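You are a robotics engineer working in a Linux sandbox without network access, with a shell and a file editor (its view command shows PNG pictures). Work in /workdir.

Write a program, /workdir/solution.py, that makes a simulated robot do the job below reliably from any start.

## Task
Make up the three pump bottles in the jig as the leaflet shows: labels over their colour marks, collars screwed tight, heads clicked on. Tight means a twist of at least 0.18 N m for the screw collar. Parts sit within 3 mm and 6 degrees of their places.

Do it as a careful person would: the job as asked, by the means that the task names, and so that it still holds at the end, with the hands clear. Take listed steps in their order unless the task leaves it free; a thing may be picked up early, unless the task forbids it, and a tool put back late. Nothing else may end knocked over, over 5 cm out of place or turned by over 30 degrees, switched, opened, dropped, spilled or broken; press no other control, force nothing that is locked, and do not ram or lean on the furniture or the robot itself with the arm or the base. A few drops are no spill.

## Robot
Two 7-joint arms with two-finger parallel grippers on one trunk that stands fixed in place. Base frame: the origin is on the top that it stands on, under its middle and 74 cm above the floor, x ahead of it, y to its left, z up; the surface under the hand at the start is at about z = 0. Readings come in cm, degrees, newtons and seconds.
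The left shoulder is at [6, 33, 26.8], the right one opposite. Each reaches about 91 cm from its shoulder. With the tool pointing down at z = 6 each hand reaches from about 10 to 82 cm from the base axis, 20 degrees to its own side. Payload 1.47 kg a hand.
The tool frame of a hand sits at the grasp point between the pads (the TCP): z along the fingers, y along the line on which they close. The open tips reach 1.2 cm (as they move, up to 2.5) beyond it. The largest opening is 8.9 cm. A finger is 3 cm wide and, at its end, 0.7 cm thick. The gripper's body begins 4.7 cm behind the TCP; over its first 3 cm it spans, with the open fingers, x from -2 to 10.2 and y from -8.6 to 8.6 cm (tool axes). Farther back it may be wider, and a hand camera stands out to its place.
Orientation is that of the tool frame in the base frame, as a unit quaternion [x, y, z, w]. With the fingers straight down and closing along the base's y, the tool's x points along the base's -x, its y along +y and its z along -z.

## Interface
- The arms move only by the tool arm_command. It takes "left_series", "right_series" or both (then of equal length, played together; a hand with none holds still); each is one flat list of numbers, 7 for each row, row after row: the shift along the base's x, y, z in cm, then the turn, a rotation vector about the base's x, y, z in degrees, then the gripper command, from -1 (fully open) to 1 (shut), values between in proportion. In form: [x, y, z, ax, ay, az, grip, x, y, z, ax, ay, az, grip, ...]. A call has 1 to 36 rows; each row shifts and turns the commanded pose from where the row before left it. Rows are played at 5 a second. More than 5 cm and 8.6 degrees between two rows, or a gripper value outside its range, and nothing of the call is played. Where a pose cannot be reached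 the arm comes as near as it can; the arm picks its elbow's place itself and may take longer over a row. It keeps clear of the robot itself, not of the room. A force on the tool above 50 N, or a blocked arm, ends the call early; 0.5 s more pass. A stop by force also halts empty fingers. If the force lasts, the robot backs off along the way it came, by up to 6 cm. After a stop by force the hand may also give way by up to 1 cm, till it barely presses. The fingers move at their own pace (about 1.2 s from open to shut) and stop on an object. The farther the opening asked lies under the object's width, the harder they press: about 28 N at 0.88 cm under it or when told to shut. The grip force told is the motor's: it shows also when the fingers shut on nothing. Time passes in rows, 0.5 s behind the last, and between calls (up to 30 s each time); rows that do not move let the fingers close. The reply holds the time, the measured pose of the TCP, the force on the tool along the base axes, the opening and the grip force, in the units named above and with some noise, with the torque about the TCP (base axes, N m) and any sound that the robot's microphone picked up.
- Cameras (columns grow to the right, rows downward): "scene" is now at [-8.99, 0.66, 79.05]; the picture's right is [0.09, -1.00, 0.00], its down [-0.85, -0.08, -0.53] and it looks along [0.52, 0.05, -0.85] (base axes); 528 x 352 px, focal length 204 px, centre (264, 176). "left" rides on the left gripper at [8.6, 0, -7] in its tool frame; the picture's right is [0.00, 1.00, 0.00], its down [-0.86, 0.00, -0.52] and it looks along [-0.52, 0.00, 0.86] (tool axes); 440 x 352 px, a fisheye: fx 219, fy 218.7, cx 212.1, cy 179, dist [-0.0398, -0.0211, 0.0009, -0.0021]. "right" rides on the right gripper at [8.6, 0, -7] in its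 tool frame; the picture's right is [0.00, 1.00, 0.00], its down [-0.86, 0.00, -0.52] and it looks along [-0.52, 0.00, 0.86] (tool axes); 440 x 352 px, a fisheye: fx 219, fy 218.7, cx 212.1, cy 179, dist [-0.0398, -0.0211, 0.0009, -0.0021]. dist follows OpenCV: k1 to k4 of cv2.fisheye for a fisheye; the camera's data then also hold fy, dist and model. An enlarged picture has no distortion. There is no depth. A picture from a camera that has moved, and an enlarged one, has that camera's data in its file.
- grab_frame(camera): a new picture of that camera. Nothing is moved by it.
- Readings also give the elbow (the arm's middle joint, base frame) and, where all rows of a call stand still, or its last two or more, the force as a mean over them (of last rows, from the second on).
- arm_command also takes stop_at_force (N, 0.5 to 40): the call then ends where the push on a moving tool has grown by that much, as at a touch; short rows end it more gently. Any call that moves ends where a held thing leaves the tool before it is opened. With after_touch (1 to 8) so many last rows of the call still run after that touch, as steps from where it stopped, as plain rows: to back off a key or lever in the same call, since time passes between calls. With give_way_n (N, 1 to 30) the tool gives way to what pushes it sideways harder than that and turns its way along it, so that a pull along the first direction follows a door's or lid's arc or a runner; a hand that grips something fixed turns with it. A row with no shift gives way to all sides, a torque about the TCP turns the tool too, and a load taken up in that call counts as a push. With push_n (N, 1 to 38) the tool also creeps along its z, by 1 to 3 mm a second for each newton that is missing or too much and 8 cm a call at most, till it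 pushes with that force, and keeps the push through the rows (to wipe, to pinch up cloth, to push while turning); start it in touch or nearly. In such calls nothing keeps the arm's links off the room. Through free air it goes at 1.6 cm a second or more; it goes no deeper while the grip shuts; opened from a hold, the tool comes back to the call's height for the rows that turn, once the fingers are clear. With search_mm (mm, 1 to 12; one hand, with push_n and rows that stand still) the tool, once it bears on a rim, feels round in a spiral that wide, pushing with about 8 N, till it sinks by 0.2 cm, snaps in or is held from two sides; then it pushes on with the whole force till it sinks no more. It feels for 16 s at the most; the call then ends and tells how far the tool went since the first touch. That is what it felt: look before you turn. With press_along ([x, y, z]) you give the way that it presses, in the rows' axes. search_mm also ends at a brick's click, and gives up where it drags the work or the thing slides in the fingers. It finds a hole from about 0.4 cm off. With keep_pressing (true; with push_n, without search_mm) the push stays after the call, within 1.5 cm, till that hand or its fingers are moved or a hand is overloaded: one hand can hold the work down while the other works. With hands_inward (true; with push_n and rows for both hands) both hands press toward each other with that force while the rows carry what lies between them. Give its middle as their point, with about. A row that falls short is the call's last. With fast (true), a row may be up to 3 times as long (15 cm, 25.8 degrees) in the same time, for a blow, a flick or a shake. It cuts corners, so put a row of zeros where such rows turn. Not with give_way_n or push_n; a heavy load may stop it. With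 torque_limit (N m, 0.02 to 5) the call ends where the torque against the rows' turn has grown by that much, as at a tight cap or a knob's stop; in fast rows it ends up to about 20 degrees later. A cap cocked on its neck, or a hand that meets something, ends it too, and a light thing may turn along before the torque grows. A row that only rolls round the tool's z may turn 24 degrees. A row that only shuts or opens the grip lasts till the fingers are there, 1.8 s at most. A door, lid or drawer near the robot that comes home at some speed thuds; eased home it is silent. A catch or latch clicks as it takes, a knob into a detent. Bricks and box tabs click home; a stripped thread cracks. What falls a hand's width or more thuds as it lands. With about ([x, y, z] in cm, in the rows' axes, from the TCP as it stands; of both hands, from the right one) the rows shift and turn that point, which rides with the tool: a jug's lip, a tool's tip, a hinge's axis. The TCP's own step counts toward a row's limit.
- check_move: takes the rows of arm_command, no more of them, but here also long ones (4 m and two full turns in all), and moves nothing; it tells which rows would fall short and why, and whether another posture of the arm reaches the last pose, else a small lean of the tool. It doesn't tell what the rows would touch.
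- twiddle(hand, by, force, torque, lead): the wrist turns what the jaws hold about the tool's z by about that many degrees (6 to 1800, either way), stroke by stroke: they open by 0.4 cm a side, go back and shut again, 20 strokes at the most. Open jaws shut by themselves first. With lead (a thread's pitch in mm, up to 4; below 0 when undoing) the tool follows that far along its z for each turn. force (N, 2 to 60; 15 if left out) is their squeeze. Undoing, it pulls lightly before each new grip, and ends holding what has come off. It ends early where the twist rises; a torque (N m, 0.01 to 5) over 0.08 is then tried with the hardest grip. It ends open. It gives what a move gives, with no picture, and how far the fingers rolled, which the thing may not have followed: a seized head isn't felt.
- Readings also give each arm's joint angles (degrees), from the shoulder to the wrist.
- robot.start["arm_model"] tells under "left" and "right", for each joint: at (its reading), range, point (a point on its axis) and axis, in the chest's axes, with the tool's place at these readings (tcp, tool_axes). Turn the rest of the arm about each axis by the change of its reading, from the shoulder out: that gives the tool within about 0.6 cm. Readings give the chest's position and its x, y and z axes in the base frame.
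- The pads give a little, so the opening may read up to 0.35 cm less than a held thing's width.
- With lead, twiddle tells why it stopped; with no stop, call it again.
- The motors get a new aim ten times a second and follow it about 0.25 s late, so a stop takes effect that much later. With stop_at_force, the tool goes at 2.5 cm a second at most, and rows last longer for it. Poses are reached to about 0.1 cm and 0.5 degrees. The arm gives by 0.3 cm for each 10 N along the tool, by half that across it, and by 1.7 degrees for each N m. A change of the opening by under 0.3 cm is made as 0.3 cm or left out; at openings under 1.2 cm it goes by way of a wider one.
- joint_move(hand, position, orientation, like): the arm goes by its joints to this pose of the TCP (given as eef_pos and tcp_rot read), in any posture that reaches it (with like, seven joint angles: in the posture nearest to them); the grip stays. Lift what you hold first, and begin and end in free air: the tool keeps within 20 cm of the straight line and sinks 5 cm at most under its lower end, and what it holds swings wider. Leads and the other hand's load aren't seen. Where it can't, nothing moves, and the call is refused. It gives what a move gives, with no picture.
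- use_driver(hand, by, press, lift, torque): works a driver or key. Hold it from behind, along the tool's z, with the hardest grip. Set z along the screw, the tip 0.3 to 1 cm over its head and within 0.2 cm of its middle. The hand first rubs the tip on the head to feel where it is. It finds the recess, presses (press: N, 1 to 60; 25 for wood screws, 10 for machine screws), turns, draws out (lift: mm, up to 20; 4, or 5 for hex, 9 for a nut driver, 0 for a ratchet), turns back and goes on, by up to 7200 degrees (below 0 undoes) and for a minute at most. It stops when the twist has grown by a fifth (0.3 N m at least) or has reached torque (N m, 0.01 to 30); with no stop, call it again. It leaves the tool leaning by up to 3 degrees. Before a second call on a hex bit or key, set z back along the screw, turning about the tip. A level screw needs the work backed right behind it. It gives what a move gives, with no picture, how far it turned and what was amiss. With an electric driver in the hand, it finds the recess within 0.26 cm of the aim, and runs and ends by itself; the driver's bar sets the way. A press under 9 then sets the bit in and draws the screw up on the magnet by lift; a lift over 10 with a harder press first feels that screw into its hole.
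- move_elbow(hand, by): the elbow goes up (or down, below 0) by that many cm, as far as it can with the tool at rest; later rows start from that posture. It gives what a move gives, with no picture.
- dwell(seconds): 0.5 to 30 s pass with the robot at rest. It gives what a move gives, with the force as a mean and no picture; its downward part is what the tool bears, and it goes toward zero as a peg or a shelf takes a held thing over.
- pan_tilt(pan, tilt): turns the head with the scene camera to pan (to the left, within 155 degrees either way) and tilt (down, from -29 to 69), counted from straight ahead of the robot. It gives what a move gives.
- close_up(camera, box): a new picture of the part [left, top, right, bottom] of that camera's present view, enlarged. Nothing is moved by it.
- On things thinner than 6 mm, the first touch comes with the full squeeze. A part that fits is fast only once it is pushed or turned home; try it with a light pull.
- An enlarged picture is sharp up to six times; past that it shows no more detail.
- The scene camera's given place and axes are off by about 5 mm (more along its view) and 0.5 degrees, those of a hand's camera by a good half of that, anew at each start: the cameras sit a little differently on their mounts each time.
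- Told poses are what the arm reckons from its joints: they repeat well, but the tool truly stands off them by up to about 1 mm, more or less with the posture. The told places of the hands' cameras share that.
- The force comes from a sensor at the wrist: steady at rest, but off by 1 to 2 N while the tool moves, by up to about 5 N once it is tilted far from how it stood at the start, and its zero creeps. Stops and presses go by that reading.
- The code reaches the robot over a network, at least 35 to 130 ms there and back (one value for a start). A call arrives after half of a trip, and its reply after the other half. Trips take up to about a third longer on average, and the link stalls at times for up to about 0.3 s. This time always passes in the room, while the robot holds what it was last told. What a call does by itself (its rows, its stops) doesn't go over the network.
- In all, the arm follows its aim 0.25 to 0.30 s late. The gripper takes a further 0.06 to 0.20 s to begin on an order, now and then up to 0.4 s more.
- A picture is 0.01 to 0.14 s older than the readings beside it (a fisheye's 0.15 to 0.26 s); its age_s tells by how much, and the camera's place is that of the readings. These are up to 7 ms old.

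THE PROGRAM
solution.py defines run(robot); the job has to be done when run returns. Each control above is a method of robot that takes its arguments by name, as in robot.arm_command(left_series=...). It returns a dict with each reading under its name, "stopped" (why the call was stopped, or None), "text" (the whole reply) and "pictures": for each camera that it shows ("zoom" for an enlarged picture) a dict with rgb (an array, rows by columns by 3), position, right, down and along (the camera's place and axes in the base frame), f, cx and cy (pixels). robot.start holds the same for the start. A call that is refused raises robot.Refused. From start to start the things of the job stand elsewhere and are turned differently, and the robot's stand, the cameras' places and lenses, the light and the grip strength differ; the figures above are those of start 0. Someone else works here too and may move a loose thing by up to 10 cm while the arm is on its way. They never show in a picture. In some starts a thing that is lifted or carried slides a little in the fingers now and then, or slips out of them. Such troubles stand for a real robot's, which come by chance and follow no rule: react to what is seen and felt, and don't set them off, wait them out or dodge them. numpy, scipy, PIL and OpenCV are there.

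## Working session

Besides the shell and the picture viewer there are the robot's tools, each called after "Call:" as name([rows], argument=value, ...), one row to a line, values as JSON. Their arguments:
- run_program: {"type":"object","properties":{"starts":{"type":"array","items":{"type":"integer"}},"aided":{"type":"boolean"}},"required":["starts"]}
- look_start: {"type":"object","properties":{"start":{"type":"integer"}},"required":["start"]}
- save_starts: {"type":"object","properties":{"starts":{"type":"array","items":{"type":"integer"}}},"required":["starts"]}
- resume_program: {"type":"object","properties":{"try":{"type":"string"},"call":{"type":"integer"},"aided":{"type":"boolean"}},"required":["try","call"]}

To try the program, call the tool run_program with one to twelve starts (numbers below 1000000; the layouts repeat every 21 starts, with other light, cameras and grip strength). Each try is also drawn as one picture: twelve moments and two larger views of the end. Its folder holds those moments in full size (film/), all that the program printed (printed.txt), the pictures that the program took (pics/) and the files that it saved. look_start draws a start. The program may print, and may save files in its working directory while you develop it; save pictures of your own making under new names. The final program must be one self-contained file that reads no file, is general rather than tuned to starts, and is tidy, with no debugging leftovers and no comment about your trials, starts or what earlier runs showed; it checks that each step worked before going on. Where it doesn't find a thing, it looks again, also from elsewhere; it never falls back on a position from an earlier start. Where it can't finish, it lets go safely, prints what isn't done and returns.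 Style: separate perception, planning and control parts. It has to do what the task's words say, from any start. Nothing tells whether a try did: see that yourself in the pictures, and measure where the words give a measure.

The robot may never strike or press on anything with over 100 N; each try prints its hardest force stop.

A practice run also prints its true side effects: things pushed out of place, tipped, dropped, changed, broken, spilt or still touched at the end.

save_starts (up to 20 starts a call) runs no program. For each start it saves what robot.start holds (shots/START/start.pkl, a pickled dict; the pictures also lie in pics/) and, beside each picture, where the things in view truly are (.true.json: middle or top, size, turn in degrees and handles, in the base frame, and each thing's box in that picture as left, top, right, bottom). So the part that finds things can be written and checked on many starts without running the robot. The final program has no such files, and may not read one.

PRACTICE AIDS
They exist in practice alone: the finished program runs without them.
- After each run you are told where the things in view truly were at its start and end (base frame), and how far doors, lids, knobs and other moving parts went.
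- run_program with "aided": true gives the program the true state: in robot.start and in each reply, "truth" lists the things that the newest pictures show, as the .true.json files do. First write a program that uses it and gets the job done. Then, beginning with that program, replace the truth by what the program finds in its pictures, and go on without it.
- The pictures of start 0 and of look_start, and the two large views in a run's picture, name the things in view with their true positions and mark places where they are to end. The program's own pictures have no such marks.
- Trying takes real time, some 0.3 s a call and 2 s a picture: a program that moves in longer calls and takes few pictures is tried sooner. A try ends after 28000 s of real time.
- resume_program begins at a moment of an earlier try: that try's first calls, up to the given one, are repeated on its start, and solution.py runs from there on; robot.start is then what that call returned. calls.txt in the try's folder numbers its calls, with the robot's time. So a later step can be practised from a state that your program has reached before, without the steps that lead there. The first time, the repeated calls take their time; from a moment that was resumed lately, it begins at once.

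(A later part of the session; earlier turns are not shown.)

```bash
cd /workdir && cat src/c_view.py src/d_colour.py dev.py cs.py lib.py; cat exp_util.py; ls runs | tail -30
```

```text
# ---------------------------------------------------------------------------------------------
# Perception: pictures, and the poses of the things in them.
# ---------------------------------------------------------------------------------------------

class Camera:
    """What has been learnt of a camera: the error of its told pose and its colour cast."""

    def __init__(self, name):
        self.name = name
        self.correction = np.eye(4)
        self.white = None


class View:
    """A picture, with the spheres that the robot filled when it was taken."""

    def __init__(self, camera, picture, told, robot_spheres):
        self.camera, self.told, self.robot_spheres = camera, told, robot_spheres
        self.rgb = np.asarray(picture["rgb"], np.uint8)
        self.size = np.array(self.rgb.shape[1::-1])
        self.focal = np.array([picture["f"], picture.get("fy", picture["f"])])
        self.centre = np.array([picture["cx"], picture["cy"]]) - 0.5
        self.distortion = picture["dist"] if picture.get("model") == "fisheye" else None
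        self.maps = {}

    @property
    def T(self):
        return self.told @ self.camera.correction

    @property
    def eye(self):
        return self.T[:3, 3]

    def local(self, points, T=None):
        T = self.T if T is None else T
        return (np.asarray(points, float) - T[:3, 3]) @ T[:3, :3]

    def pixels(self, local):
        if self.distortion is None:
            return self.centre + self.focal * local[..., :2] / np.maximum(local[..., 2:], 1e-2)
        radius = np.linalg.norm(local[..., :2], axis=-1, keepdims=True) + 1e-9
        slant = np.arctan2(radius, local[..., 2:])
        bent = slant * np.polyval([*self.distortion[::-1], 1], np.minimum(slant, 1.3) ** 2)
        return self.centre + self.focal * local[..., :2] * bent / radius

    def project(self, points):
        return self.pixels(self.local(points))

    def scale(self, point):
        """Pixels to a cm at a point."""
        local = self.local(point)
        return self.focal[0] / max(local[2] if self.distortion is None else np.linalg.norm(local), 1.0)

    def sample(self, image, pixels):
        rows = np.asarray(pixels, np.float32).reshape(len(pixels), -1, 2)
        values = cv2.remap(image, rows, None, cv2.INTER_LINEAR, borderMode=cv2.BORDER_REPLICATE)
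        return values.reshape(np.shape(pixels)[:-1] + image.shape[2:])

    def inside(self, pixels):
        """Which pixels lie in the picture and, for a fisheye, in its lit circle."""
        good = np.all((pixels > 1) & (pixels < self.size - 2), axis=-1)
        if self.distortion is not None:
            good &= np.linalg.norm((pixels - self.centre) / self.focal, axis=-1) < 0.93
        return good

    def paint(self, mask, points):
        """Fills the picture of a convex body."""
        local = self.local(points)
        local = local[local[:, 2] > 0.1 * np.linalg.norm(local, axis=1)]
        if len(local) >= 3:
            rim = local[cv2.convexHull((local[:, :2] / local[:, 2:]).astype(np.float32), returnPoints=False)[:, 0]]
            rim = np.linspace(rim, np.roll(rim, -1, axis=0), 6, endpoint=False, axis=1).reshape(-1, 3)
            cv2.fillPoly(mask, [np.rint(self.pixels(rim) * 8).astype(np.int32)], 1, shift=3)

    def robot_mask(self):
        if "robot" not in self.maps:
            mask = np.zeros(self.rgb.shape[:2], np.uint8)
            around = np.arange(12) * np.pi / 6
            for *centre, radius in self.robot_spheres:
                out = np.array(centre) - self.eye
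                if out @ self.T[:3, 2] > 0 and np.linalg.norm(out) > radius + 1:
                    R = axes(out, self.T[:3, 0] + 0.01)
                    self.paint(mask, centre + 1.1 * radius * (np.outer(np.cos(around), R[:, 0])
                                                             + np.outer(np.sin(around), R[:, 1])))
            self.maps["robot"] = cv2.dilate(mask, np.ones((5, 5), np.uint8))
        return self.maps["robot"]

    def cover(self, things=()):
        """A mask of the pixels that the robot or one of the things takes up."""
        mask = self.robot_mask().copy()
        for thing in things:
            for piece in thing.pieces:
                self.paint(mask, apply(thing.T, piece.points))
        return mask

    def read(self, image, points, cover):
        """The image's values at points of the room, and which of the points are in plain view."""
        local = self.local(points)
        pixels = self.pixels(local)
        seen = self.inside(pixels) & (local[..., 2] > 1) & (self.sample(cover, pixels) == 0)
        return self.sample(image, pixels), seen


def grid(xs, ys, z, step):
    """Points of a level grid, with x along the first axis."""
    X, Y = np.meshgrid(np.arange(xs[0], xs[1] + 1e-6, step), np.arange(ys[0], ys[1] + 1e-6, step), indexing="ij")
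    return np.stack([X, Y, np.full_like(X, z)], axis=-1)


def find_bench(view):
    """The rough bench frame, from the blue board with the pale jig on it, and how well they match."""
    rgb = view.rgb.astype(np.float32) + 4
    blue, cover, step = np.log(rgb[..., 2] / rgb[..., 0]), view.cover(), 0.5
    near = grid((-22, 18), (-42, 42), 0, step)
    on_jig = within(near, JIG_SPAN)
    by_jig = within(near, ((-6, 9), (-16, 16)))
    board = np.where(within(near, BOARD_SPAN), 1.0 * ~by_jig, -1.0)
    jig = np.where(on_jig, -1.0, 1.0 * within(near, ((-4.5, 7.5), (-17, 17))))
    best = (-1.0, None)
    for yaw in range(-12, 13, 2):
        frame = pose(turn(UP, yaw))
        places = apply(frame, grid((-5, 80), (-80, 70), 0, step))
        score = 0
        for template, height in ((board, BOARD_TOP), (jig, JIG_TOP)):
            values, seen = view.read(blue, places + height * UP, cover)
            low, high = np.percentile(values[seen], (30, 93))
            signed = np.clip((values - (low + high) / 2) / (high - low) * 4, -1, 1) * seen
            score = score + cv2.matchTemplate(signed.astype(np.float32), template.astype(np.float32), cv2.TM_CCORR)
        score /= np.abs(board).sum() + np.abs(jig).sum()
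        i, j = np.unravel_index(np.argmax(score), score.shape)
        if score[i, j] > best[0]:
            best = (score[i, j], shifted(frame, places[i, j] - apply(frame, near[0, 0])))
    return best[1], best[0]


def find_leaflet(view, bench):
    """The pose of the leaning leaflet: the band of white paper and black print behind the board."""
    rgb = view.rgb.astype(np.float32) + 4
    grey = np.log(rgb.mean(axis=2))
    print_ = np.minimum(cv2.morphologyEx(grey, cv2.MORPH_BLACKHAT, np.ones((5, 5), np.uint8)), 0.3)
    plane = bench @ pose(turn((0, 1, 0), LEAFLET_LEAN), (LEAFLET_FOOT, 0, 0))
    sheet = grid((4, LEAFLET_LENGTH - 2), (-45, 45), 0, 0.5)[..., ::-1]
    cover = view.cover([Thing("rack", FIXTURES["rack"], shifted(bench, 3 * UP))])
    score = 0
    for image in (grey + print_, print_, np.log(rgb[..., 2] / rgb[..., 0])):
        values, seen = view.read(image, apply(plane, sheet), cover)
        score = score + ((values - values[seen].mean()) / values[seen].std() * seen).sum(axis=0)
    offset = sheet[0, np.argmax(np.convolve(score, np.ones(int(4 * LEAFLET_HALF) + 1), "same")), 1]
    return plane @ pose(None, (0, offset, 0))


def cached(make):
    """Lets a view remember the image that `make` derives from it."""
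    def lookup(view):
        if make not in view.maps:
            view.maps[make] = np.ascontiguousarray(make(view), np.float32)
        return view.maps[make]
    return lookup


@cached
def smoothed(view):
    return cv2.GaussianBlur(view.rgb.astype(np.float32), (0, 0), 0.7 if view.distortion is not None else 1.0)


@cached
def brightness(view):
    return 2 * np.log(smoothed(view).mean(axis=2) + 6)


def balance(camera, views, bench):
    """Takes the lit parts of the jig's top as the camera's white."""
    spots = np.concatenate([grid((x, x), (-13, 13), JIG_TOP, 0.5) for x in (-3.4, 3.4)])
    colours = np.concatenate([values[seen] for values, seen in
                              (view.read(smoothed(view), apply(bench, spots), view.cover()) for view in views)])
    light = colours.sum(axis=1)
    camera.white = np.median(colours[light >= np.median(light)], axis=0)


def ramp(values, low, high):
    return np.clip((values - low) / (high - low), 0, 1)


@cached
def tones(view):
    """Log ratios of red and of blue to green, and log lightness, all against white."""
    rgb = (smoothed(view) + 3) / (view.camera.white + 3)
    return [np.log(rgb[..., 0] / rgb[..., 1]), np.log(rgb[..., 2] / rgb[..., 1]), np.log(rgb.mean(axis=2))]


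@cached
def pinkness(view):
    red, blue, _ = tones(view)
    return ramp(red + 0.5 * blue, 0.18, 0.5)


@cached
def greenness(view):
    red, blue, _ = tones(view)
    return ramp(-red - blue, 0.25, 0.65) * ramp(-red, 0.05, 0.25)


@cached
def blueness(view):
    red, blue, _ = tones(view)
    return ramp(blue - red, 0.4, 0.75) * ramp(blue, 0.1, 0.25)


@cached
def yellowness(view):
    red, blue, _ = tones(view)
    return ramp(-red - blue, 0.1, 0.28) * ramp(red, -0.05, 0.05)


@cached
def blackness(view):
    """Black plastic is dark, or a plain grey where a lamp glints on it."""
    red, blue, light = tones(view)
    red, blue = (cv2.GaussianBlur(tone, (0, 0), 1.0) for tone in (red, blue))
    plain = ramp(np.hypot(red + 0.03, 0.5 * (blue - 0.08)), 0.09, 0.04)
    unsaturated = ramp(np.hypot(red + 0.03, blue - 0.08), 0.4, 0.25)
    return np.minimum(0.8 * ramp(-light, 0.8, 1.6) + 0.45 * plain, 1) * unsaturated


@cached
def whiteness(view):
    """White plastic is light, and less tinted than what lies round it."""
    red, blue, light = tones(view)
    tint = np.hypot(red, blue - 0.01)
    window = min(int(view.focal[0] / 16), 75) * 2 + 1
    around = np.clip(cv2.medianBlur(np.uint8(np.minimum(tint * 500, 255)), window) / 500, 0.1, 0.2)
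    return ramp(tint / around, 0.8, 0.2) * ramp(light, -1.4, -0.8) * (0.75 + 0.25 * ramp(light, -0.6, 0.3))


@cached
def oddness(view):
    """How much a spot differs from its surroundings, which neither a plain edge nor a broad glare does."""
    ratio = np.log((smoothed(view) + 6) / (cv2.medianBlur(view.rgb, 23) + 6.0))
    light = ratio.mean(axis=2, keepdims=True)
    return ramp(np.linalg.norm(ratio - 0.85 * light, axis=2), 0.035, 0.1)


EVIDENCE = {"pink bottle": pinkness, "green bottle": greenness, "blue bottle": blueness,
            "collar": yellowness, "head": blackness, "insert": whiteness}


import pickle as _pickle, time as _time, traceback as _tb
np.set_printoptions(precision=2, suppress=True, linewidth=170)
def _pack(r):
    r = dict(r)
    if r.get('pictures'):
        r['pictures'] = {k: dict(p, rgb=cv2.imencode('.png', np.ascontiguousarray(p['rgb']))[1].tobytes()) for k, p in r['pictures'].items()}
    return r
class Recorder:
    n = 0; t = 0
    def __init__(s, robot):
        s.robot = robot; s.start = robot.start; s.Refused = robot.Refused
        s.write(('start', {}, _pack(robot.start)))
    def write(s, e):
        with open('log.pkl', 'ab') as f: _pickle.dump(e, f)
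    def note(s, *a): s.write(('note', a, None))
    def __getattr__(s, name):
        def f(**kw):
            Recorder.n += 1
            try: r = getattr(s.robot, name)(**kw)
            except s.Refused as e:
                s.write((name, kw, str(e))); print('   REFUSED', name, e); raise
            Recorder.t = r.get('time', Recorder.t)
            if r.get('heard') or r.get('stopped') and 'as was asked' not in r['stopped']: print('   ##', name, r.get('stopped'), r.get('heard'))
            if name == 'twiddle': print('   twiddle', [k for k in r['text'].split('\n') if k.startswith(('fingers', 'strokes'))], r[kw['hand'] + '_eef_pos'])
            s.write((name, kw, _pack(r))); return r
        return f
_print = print
def print(*a):
    with open('log.txt', 'a') as f: _print(Recorder.n, round(Recorder.t), *a, file=f)
def _freeze(x):
    if isinstance(x, View): return ('@view', x.call, x.camera.correction.copy(), x.camera.white)
    if isinstance(x, Part): return ('@part', x.kind.name, x.colour, x.T.copy(), x.pocket, x.fast, id(x), x.propped)
    if isinstance(x, Thing): return ('@thing', x.name, x.T.copy())
    if isinstance(x, World): return ('@world', x.bench, x.leaflet, x.marks, _freeze(x.parts))
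    if isinstance(x, (list, tuple)): return [_freeze(v) for v in x]
    if isinstance(x, dict): return {k: _freeze(v) for k, v in x.items()}
    return x.copy() if isinstance(x, np.ndarray) else x
_depth = [0]
def _spy(name):
    f = globals()[name]
    def g(*a, **k):
        if not _depth[0]:
            with open('cases.pkl', 'ab') as o: _pickle.dump((name, Recorder.n, _freeze(a), _freeze(k)), o)
        _depth[0] += 1
        try: return f(*a, **k)
        finally: _depth[0] -= 1
    globals()[name] = g
for _n in ('fit_in_hand', 'refit', 'measure', 'candidates', 'turn_to_label'): _spy(_n)
_init = View.__init__
def _init2(s, *a): _init(s, *a); s.call = Recorder.n
View.__init__ = _init2
_run = run
def run(robot):
    t0 = _time.time()
    try: _run(Recorder(robot))
    except Exception: print(_tb.format_exc()); _print('CRASH')
    print('end real %.0f cpu %.0f' % (_time.time() - t0, _time.process_time()))
# recorded perception cases
from lib import *
KIND={k.name:k for k in STACK}
class Run:
    def __init__(s,run):
        s.run=run; s.log=[e for e in readlog(run) if e[0]!='note']; s.st=unpack(s.log[0][2]); s.link=Link(Stub(s.st)); s.arms=[Arm(s.link,h) for h in('left','right')]; s.cams=Cameras(s.link,s.arms); s.cache={}
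        s.raw=[]
        with open(f'/workdir/runs/{run}/cases.pkl','rb') as f:
            while True:
                try: s.raw.append(pickle.load(f))
                except EOFError: break
    def at(s,n):
        k=n
        while not isinstance(s.log[k][2],dict) or 'time' not in s.log[k][2]: k-=1
        s.link.readings.update(s.log[k][2])
    def view(s,n):
        if n not in s.cache:
            if len(s.cache)>60: s.cache.clear()
            s.at(n); name,kw,r=s.log[n]; p=list(unpack(r)['pictures'].values())[0]; v=s.cams._view(kw['camera'],p); v.call=n; v.truth=r.get('truth'); v.zoom=name=='close_up'
            if kw['camera']!='scene': a=s.cams.arms[kw['camera']]; v.tool=a.tool; v.width=a.width
            s.cache[n]=v
        return s.cache[n]
    def thaw(s,x,m):
        if isinstance(x,tuple):
            if x[0]=='@view': v=s.view(x[1]); v.camera.correction,v.camera.white=x[2],x[3]; return v
            if x[0]=='@part':
                if x[6] not in m: p=m[x[6]]=Part(KIND[x[1]],x[3].copy(),x[2]); p.pocket,p.fast=x[4],x[5]; p.propped=x[7] if len(x)>7 else (p.pocket is not None or p.kind is INSERT and p.tilt<20)
                return m[x[6]]
            if x[0]=='@thing': return Thing(x[1],KIND[x[1]].pieces,x[2])
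            if x[0]=='@world': w=World(x[1],x[2]); w.marks=x[3]; w.parts=s.thaw(x[4],m); w.doubt=0; w.surveyed=True; return w
        if isinstance(x,list): return [s.thaw(v,m) for v in x]
        if isinstance(x,dict): return {k:s.thaw(v,m) for k,v in x.items()}
        return x
    def cases(s,name,lo=0,hi=1e9):
        for n,c,a,k in s.raw:
            if n==name and lo<=c<=hi: m={}; yield c,s.thaw(a,m),s.thaw(k,m)
def truth_near(v,name,X):
    key={'bottle':'refill','head':'pump head'}.get(name,name); c=[t for t in v.truth or [] if key in t['name']]
    return min(c,key=lambda t:math.dist(t['centre'],X)) if c else None
def centre_of(kind,T): return apply(T,kind.middle+((1.05,0,0) if kind is HEAD else 0))
def draw(v,fit=None,gain=1.4,mask=None,text=None):
    im=np.clip(bgr(v)*gain,0,255).astype(np.uint8)
    if mask is not None: im[cv2.morphologyEx(mask,cv2.MORPH_GRADIENT,np.ones((2,2),np.uint8))>0]=(255,255,0)
    for e in fit.edges if fit else []:
        if e.view is v:
            for p,t,s in zip(v.project(apply(fit.T,e.points)),e.targets,e.strength):
                cv2.circle(im,tuple(np.rint(t).astype(int)),1,(0,int(255*s),int(255*(1-s))),-1); cv2.circle(im,tuple(np.rint(p).astype(int)),1,(255,0,255),-1)
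    if text: cv2.putText(im,text,(4,16),0,.5,(0,255,255),1)
    return im
import glob,pickle,json,sys,time
exec(''.join(open(f).read() for f in sorted(glob.glob('/workdir/src/*.py'))))
from mont import mont
np.set_printoptions(precision=2,suppress=True,linewidth=170)
def P(f): return pickle.load(open(f,'rb'))
def readlog(run):
    out=[]
    with open(f'/workdir/runs/{run}/log.pkl','rb') as f:
        while True:
            try: e=pickle.load(f)
            except EOFError: break
            out.append(e)
    return out
def unpack(r):
    r=dict(r)
    if r.get('pictures'): r['pictures']={k:dict(p,rgb=cv2.imdecode(np.frombuffer(p['rgb'],np.uint8),1)) for k,p in r['pictures'].items()}
    return r
class Stub:
    Refused=Exception
    def __init__(s,st): s.start=st
class Data:
    """all views of a run: .views list with .note .truth .tool .call"""
    def __init__(s,run):
        log=readlog(run); s.run=run; st=unpack(log[0][2]); s.link=Link(Stub(st)); s.arms=[Arm(s.link,h) for h in('left','right')]; s.cams=Cameras(s.link,s.arms)
        s.views=[]; note=('start',); s.truth={}; n=0
        for k,(name,kw,r) in enumerate(log):
            if name=='note': note=kw; continue
            n+=name!='start'
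            if isinstance(r,str): continue
            r=unpack(r); s.link.readings.update(r)
            for t in r.get('truth',[]): s.truth[(t['name'],tuple(np.round(t['centre'])))]=t
            for c,p in (r.get('pictures') or {}).items():
                cam=kw['camera'] if c=='zoom' else c
                v=s.cams._view(cam,p); v.note=note; v.zoom=c=='zoom'; v.truth=r.get('truth'); v.call=n; v.time=s.link.readings['time']
                v.tool=s.cams.arms[cam].tool if cam!='scene' else None; v.width=s.cams.arms[cam].width if cam!='scene' else None
                s.views.append(v)
        s.truth=list(s.truth.values())
    def sel(s,note=None,cam=None,zoom=None): return [v for v in s.views if (note is None or v.note[0]==note) and (cam is None or v.camera.name==cam) and (zoom is None or v.zoom==zoom)]
def bgr(v): return np.ascontiguousarray(v.rgb[...,::-1])
AM={'left': {'at': [50.29, -18.67, -13.11, 122.42, -4.31, 75.86, -141.08], 'range': [[-175.0, 175.0], [-116.0, 118.0], [-175.0, 175.0], [-3.0, 181.0], [-175.0, 175.0], [-95.0, 178.0], [-175.0, 175.0]], 'point': [[6.0, 33.0, 0.0], [6.0, 33.0, 0.0], [0.01, 40.21, 27.76], [4.02, 37.25, 29.4], [31.7, 15.66, 28.51], [31.7, 15.66, 28.51], [37.61, 10.89, 18.8]], 'axis': [[0.0, 0.0, -1.0], [0.7693, 0.6389, 0.0], [0.2045, -0.2462, -0.9474], [0.612, 0.7875, -0.0726], [-0.7545, 0.6089, 0.2448], [0.6281, 0.7782, 0.0002], [0.0002, -0.0005, 1.0]], 'slides': [False, False, False, False, False, False, False], 'tcp': [37.61, 10.9, 3.82], 'tool_axes': [[-1.0, -0.0001, 0.0002], [-0.0001, 1.0, 0.0005], [-0.0002, 0.0005, -1.0]]}, 'right': {'at': [72.93, -30.3, -62.75, 120.7, -27.48, 75.81, -159.02], 'range': [[-175.0, 175.0], [-116.0, 118.0], [-175.0, 175.0], [-3.0, 181.0], [-175.0, 175.0], [-95.0, 178.0], [-175.0, 175.0]], 'point':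 [[6.0, -33.0, 0.0], [6.0, -33.0, 0.0], [1.66, -47.13, 25.3], [6.73, -46.52, 26.51], [40.6, -37.39, 24.89], [40.6, -37.39, 24.89], [47.72, -34.66, 15.21]], 'axis': [[0.0, 0.0, 1.0], [-0.9559, 0.2935, 0.0], [-0.1481, -0.4823, 0.8634], [-0.2124, 0.8682, 0.4485], [0.9061, 0.3468, -0.2422], [-0.3572, 0.934, 0.001], [0.0024, 0.002, -1.0]], 'slides': [False, False, False, False, False, False, False], 'tcp': [47.76, -34.63, 0.23], 'tool_axes': [[-1.0, 0.0009, -0.0024], [0.0009, 1.0, 0.002], [0.0024, 0.002, -1.0]]}}
import pickle, time
np.set_printoptions(precision=2,suppress=True,linewidth=170)
def DOWN(yaw=180): return axes(-UP,level(yaw))
class X:
    def __init__(s,robot):
        s.robot=robot; s.r=robot.start; s.log=[]
        s.kin={h:Kinematics(robot.start.get('arm_model',AM)[h],np.array([0,0,26.81])) for h in ('left','right')}
        s.g={h:1 if s.r[h+'_grasp_force']>10 else 1-2*s.r[h+'_grip_width']/8.9 for h in ('left','right')}
    def T(s,h): return pose(Rotation.from_quat(s.r[h+'_tcp_rot']).as_matrix(),s.r[h+'_eef_pos'])
    def q(s,h): return np.radians(s.r[h+'_joint angles'])
    def rec(s,r):
        s.r=r; s.log.append({k:v for k,v in r.items() if k!='pictures'}); return r
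    def move(s,h,T,step=4,ang=8,hold=0,**kw):
        A=s.T(h); d,a=gap(A,T); n=max(1,math.ceil(max(d/step,a/ang)))
        row=list((T[:3,3]-A[:3,3])/n)+list(np.degrees(rot_log(T[:3,:3]@A[:3,:3].T))/n)+[float(np.clip(s.g[h],-1,1))]
        pred=s.kin[h].follow([s.q(h)],np.array([[between(A,T,(k+1)/(2*n)) for k in range(2*n)]]))[0][0,-1]
        s.rec(s.robot.arm_command(**{h+'_series':row*n+([0]*6+row[-1:])*hold},**kw))
        if s.r['stopped'] or gap(s.T(h),T)[0]>.3: print('move',h,s.r['time'],'err',np.round(gap(s.T(h),T),2),'q',np.degrees(s.q(h)),'dq',np.degrees(s.q(h)-pred),'F',s.r[h+'_force'],s.r['stopped'])
    def grip(s,h,w):
        s.g[h]=float(np.clip(1-2*w/8.9,-1,1)); s.rec(s.robot.arm_command(**{h+'_series':[0]*6+[s.g[h]]})); print('grip',h,w,s.r[h+'_grip_width'],s.r[h+'_grasp_force'],s.r['time'])
    def jm(s,h,T,j3=0):
        k=s.kin[h]; b=bearing(T[:3,3]-T[:3,2]*20-k.shoulder)*(1 if h=='right' else -1)
        seeds=np.radians([[b,-10,j3,110,j5,80,j7] for j7 in (-120,0,120) for j5 in (0,-70,70)])
        Q,ok=k.solve(T,seeds); Q=Q[ok]; q=Q[np.argmin(np.abs(Q[:,2]-math.radians(j3))+.3*np.abs(Q[:,4]))]
        try: s.rec(s.robot.joint_move(hand=h,position=list(T[:3,3]),orientation=list(Rotation.from_matrix(T[:3,:3]).as_quat()),like=list(np.degrees(q))))
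        except s.robot.Refused as e: print('REFUSED',e); return
        if s.r['stopped']: print('jm',h,s.r['time'],'err',np.round(gap(s.T(h),T),2),'q',np.degrees(s.q(h)),'dq',np.degrees(s.q(h)-q),s.r['stopped'])
    def shot(s,c,name,box=None):
        r=s.robot.grab_frame(camera=c) if box is None else s.robot.close_up(camera=c,box=[float(b) for b in box])
        p=r['pictures'][c if box is None else 'zoom']
        pickle.dump(dict(pic=p,state=s.log[-1] if s.log else None,truth=r.get('truth')),open(name+'.pkl','wb')); return p
def zoom(x,cam,name,pt,size):
    T=x.T(cam); p=apply(T,[8.6,0,-7]); R=T[:3,:3]@np.array([[0,1,0],[-.856,0,-.518],[-.518,0,.856]]).T
    c=(np.array(pt,float)-p)@R; r=np.hypot(c[0],c[1]); t=math.atan2(r,c[2]); td=t*(1-.0398*t*t-.0211*t**4)
    u,v=219*td*c[0]/r+212.1,219*td*c[1]/r+179; h=219*size/2/np.linalg.norm(c)
    return x.shot(cam,name,[max(u-h*1.25,0),max(v-h,0),min(u+h*1.25,440),min(v+h,352)])
def info(x,h): 
    print('   ',x.r[h+'_eef_pos'],'F',x.r[h+'_force'],'M',x.r[h+'_wrist_torque'],'w',x.r[h+'_grip_width'],x.r[h+'_grasp_force'],[l for l in x.r['text'].split('\n') if not l.startswith(('left','right','chest','head pan','time','hardest','stops so'))])
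def info(x,h): 
    print('  ',x.r[h+'_eef_pos'],x.r[h+'_force'],x.r[h+'_wrist_torque'],x.r[h+'_grip_width'],[l[:90] for l in x.r['text'].split('\n') if not l.startswith(('left_','right_','left joints','right joints','chest','head pan','time','hardest','stops so'))])
def tr(x,f): print([(t['name'],t['centre'],t['yaw'],t['tilt'],t['foot_top_z']) for t in x.robot.grab_frame(camera='scene')['truth'] if f(t)])
015_start10
015_start11
015_start12
015_start16
015_start18
015_start19
015_start2
015_start3
015_start4
015_start6
015_start8
016_start0
016_start17
017_start20
017_start22
017_start23
017_start24
017_start25
017_start26
017_start29
017_start33
017_start34
017_start39
017_start40
017_start9
018_start23
019_start23
020_start23
021_start23
022_start20
```

```bash
cd /workdir; ls runs/017_start25 runs/017_start25/film; cat runs/017_start25/printed.txt | tail -20
```

```text
runs/017_start25:
calls.txt
cases.pkl
film
film.png
log.pkl
log.txt
pics
printed.txt
solution.py

runs/017_start25/film:
00_0s.png
01_35s.png
02_74s.png
03_129s.png
04_185s.png
05_261s.png
06_326s.png
07_450s.png
08_632s.png
09_837s.png
10_994s.png
11_1143s.png
```

View /workdir/start0/pics/000_scene.png

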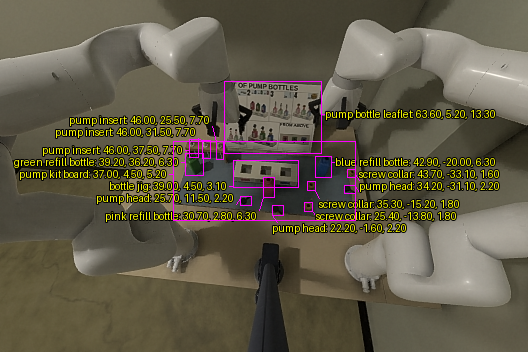

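```bash
cd /workdir && for s in 25 34; do echo == $s; awk '/plan head/{f=1} f' runs/017_start$s/log.txt | grep -v "  press" | cut -c1-230 | head -60; done
```

```text
== 25
569 1041 plan head [16.37 -5.59  2.47] 180 left cost 5.8 w 1.7 pitch 180 stage
576 1059 confirm head 0.48 [0.21 0.05 0.  ] 0.6 [16.58 -5.54  2.48]
581 1065 grip head 1.66 1.66
584 1069 in hand head 0.47 [ 0.07 -0.02 -0.05] [ 0.    1.26 -0.01]
589 1076 in hand head 0.43 [ 0.05 -0.03 -0.05] [-0.    2.07 -0.01]
593 1082 set down -0.053496551932809666
602 1092 locate head (0.49, array([0.46, 0.52]), array([45.81, 24.63, 11.55]), 180)
602 1092 plan head [45.81 24.63 12.8 ] 180 left cost 7.4 w 1.7 pitch 90 mount
609 1108 confirm head 0.47 [ 0.15 -0.02 -0.01] 1.3 [45.96 24.61 12.8 ]
616 1116 grip head 1.66 1.66
619 1119 in hand head 0.44 [-0.02 -0.01  0.06] [-0.1   2.39 -0.1 ]
620 1119    REFUSED joint_move it found no way there; nothing moved
620 1119 Setback: joint_move was refused: it found no way there; nothing moved.
622 1121 in hand head 0.45 [-0.02 -0.01  0.05] [-0.    2.57 -0.12]
623 1121    REFUSED joint_move it found no way there; nothing moved
623 1121 Setback: joint_move was refused: it found no way there; nothing moved.
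625 1123 in hand head 0.44 [-0.01 -0.01  0.06] [ 0.    2.41 -0.08]
625 1123 Setback: the head cannot be put down as it is held.
627 1125 in hand head 0.44 [-0.02 -0.01  0.06] [ 0.    2.38 -0.08]
627 1125 Setback: the head cannot be put down as it is held.
629 1127 in hand head 0.45 [-0.02 -0.01  0.05] [ 0.    2.24 -0.08]
629 1127 Setback: the head cannot be put down as it is held.
631 1129 in hand head 0.48 [-0.02 -0.01  0.06] [ 0.    2.58 -0.11]
631 1129 Setback: the head cannot be put down as it is held.
633 1131 in hand head 0.43 [-0.02 -0.01  0.06] [ 0.    2.26 -0.07]
633 1131 Setback: the head cannot be put down as it is held.
635 1133 in hand head 0.46 [-0.02 -0.01  0.06] [ 0.    2.88 -0.15]
635 1133 Setback: the head cannot be put down as it is held.
637 1135 in hand head 0.46 [-0.02 -0.01  0.06] [ 0.    2.35 -0.06]
637 1135 Setback: the head cannot be put down as it is held.
638 1137 Giving up: the head cannot be put down as it is held.
639 1137 in hand head 0.49 [-0.02 -0.01  0.05] [ 0.    2.62 -0.14]
639 1137 Setback: the head cannot be put down as it is held.
641 1139 in hand head 0.46 [-0.02 -0.01  0.06] [ 0.    2.62 -0.09]
641 1139 Setback: the head cannot be put down as it is held.
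643 1141 in hand head 0.47 [-0.03 -0.01  0.06] [ 0.    3.25 -0.16]
643 1141 Setback: the head cannot be put down as it is held.
644 1143 Not done: the left head, the middle head, the right head.
644 1143 end real 1228 cpu 72
== 34
658 1160 plan head [ 33.27 -46.19   2.51] 180 right cost 6.5 w 1.7 pitch 145 stage
664 1177 confirm head 0.65 [-0.    0.05  0.  ] 0.1 [ 33.27 -46.13   2.51]
673 1187 grip head 1.66 1.64
676 1190 in hand head 0.78 [-0.09 -0.05  0.  ] [-0.01  1.45 -0.41]
680 1195 in hand head 0.63 [-0.16 -0.03  0.  ] [ 0.01  0.25 -0.33]
684 1201 set down -0.1004994687303391
695 1218 locate head (0.53, array([0.46, 0.6 ]), array([46.1 , 18.47, 11.59]), 180)
695 1218 plan head [46.1  18.47 12.84] 180 left cost 8.2 w 1.7 pitch 90 mount
701 1232 confirm head 0.35 [0.09 0.14 0.01] 0.7 [46.19 18.61 12.85]
710 1243 grip head 1.66 1.64
713 1246 in hand head 0.75 [-0.03 -0.01  0.19] [-0.02 -0.08 -0.08]
713 1246 Setback: the right arm has no place to wait.
715 1249 in hand head 0.81 [-0.02 -0.    0.17] [ 0.01  0.07 -0.27]
715 1249 Setback: the right arm has no place to wait.
717 1251 in hand head 0.7 [-0.03 -0.    0.19] [ 0.01  0.12 -0.19]
717 1251 Setback: the head cannot be put down as it is held.
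719 1253 in hand head 0.79 [-0.02 -0.    0.18] [ 0.01  0.07 -0.26]
719 1253 Setback: the head cannot be put down as it is held.
721 1255 in hand head 0.81 [-0.02 -0.    0.17] [ 0.01  0.03 -0.26]
721 1255 Setback: the head cannot be put down as it is held.
723 1257 in hand head 0.78 [-0.02 -0.    0.18] [ 0.01  0.03 -0.23]
723 1257 Setback: the head cannot be put down as it is held.
725 1259 in hand head 0.76 [-0.03 -0.    0.18] [ 0.01  0.02 -0.26]
725 1259 Setback: the head cannot be put down as it is held.
727 1261 in hand head 0.79 [-0.02 -0.    0.17] [ 0.01 -0.01 -0.26]
727 1261 Setback: the head cannot be put down as it is held.
729 1263 in hand head 0.78 [-0.02 -0.    0.18] [ 0.01  0.01 -0.25]
729 1263 Setback: the head cannot be put down as it is held.
730 1265 Giving up: the head cannot be put down as it is held.
731 1265 in hand head 0.81 [-0.02 -0.    0.17] [ 0.01 -0.01 -0.29]
731 1265 Setback: the head cannot be put down as it is held.
733 1267 in hand head 0.79 [-0.02 -0.    0.18] [ 0.01 -0.01 -0.27]
733 1267 Setback: the head cannot be put down as it is held.
735 1269 in hand head 0.81 [-0.01  0.    0.17] [ 0.01  0.02 -0.31]
735 1269 Setback: the head cannot be put down as it is held.
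736 1271 Not done: the left head, the middle head, the right head.
736 1271 end real 1299 cpu 87
```

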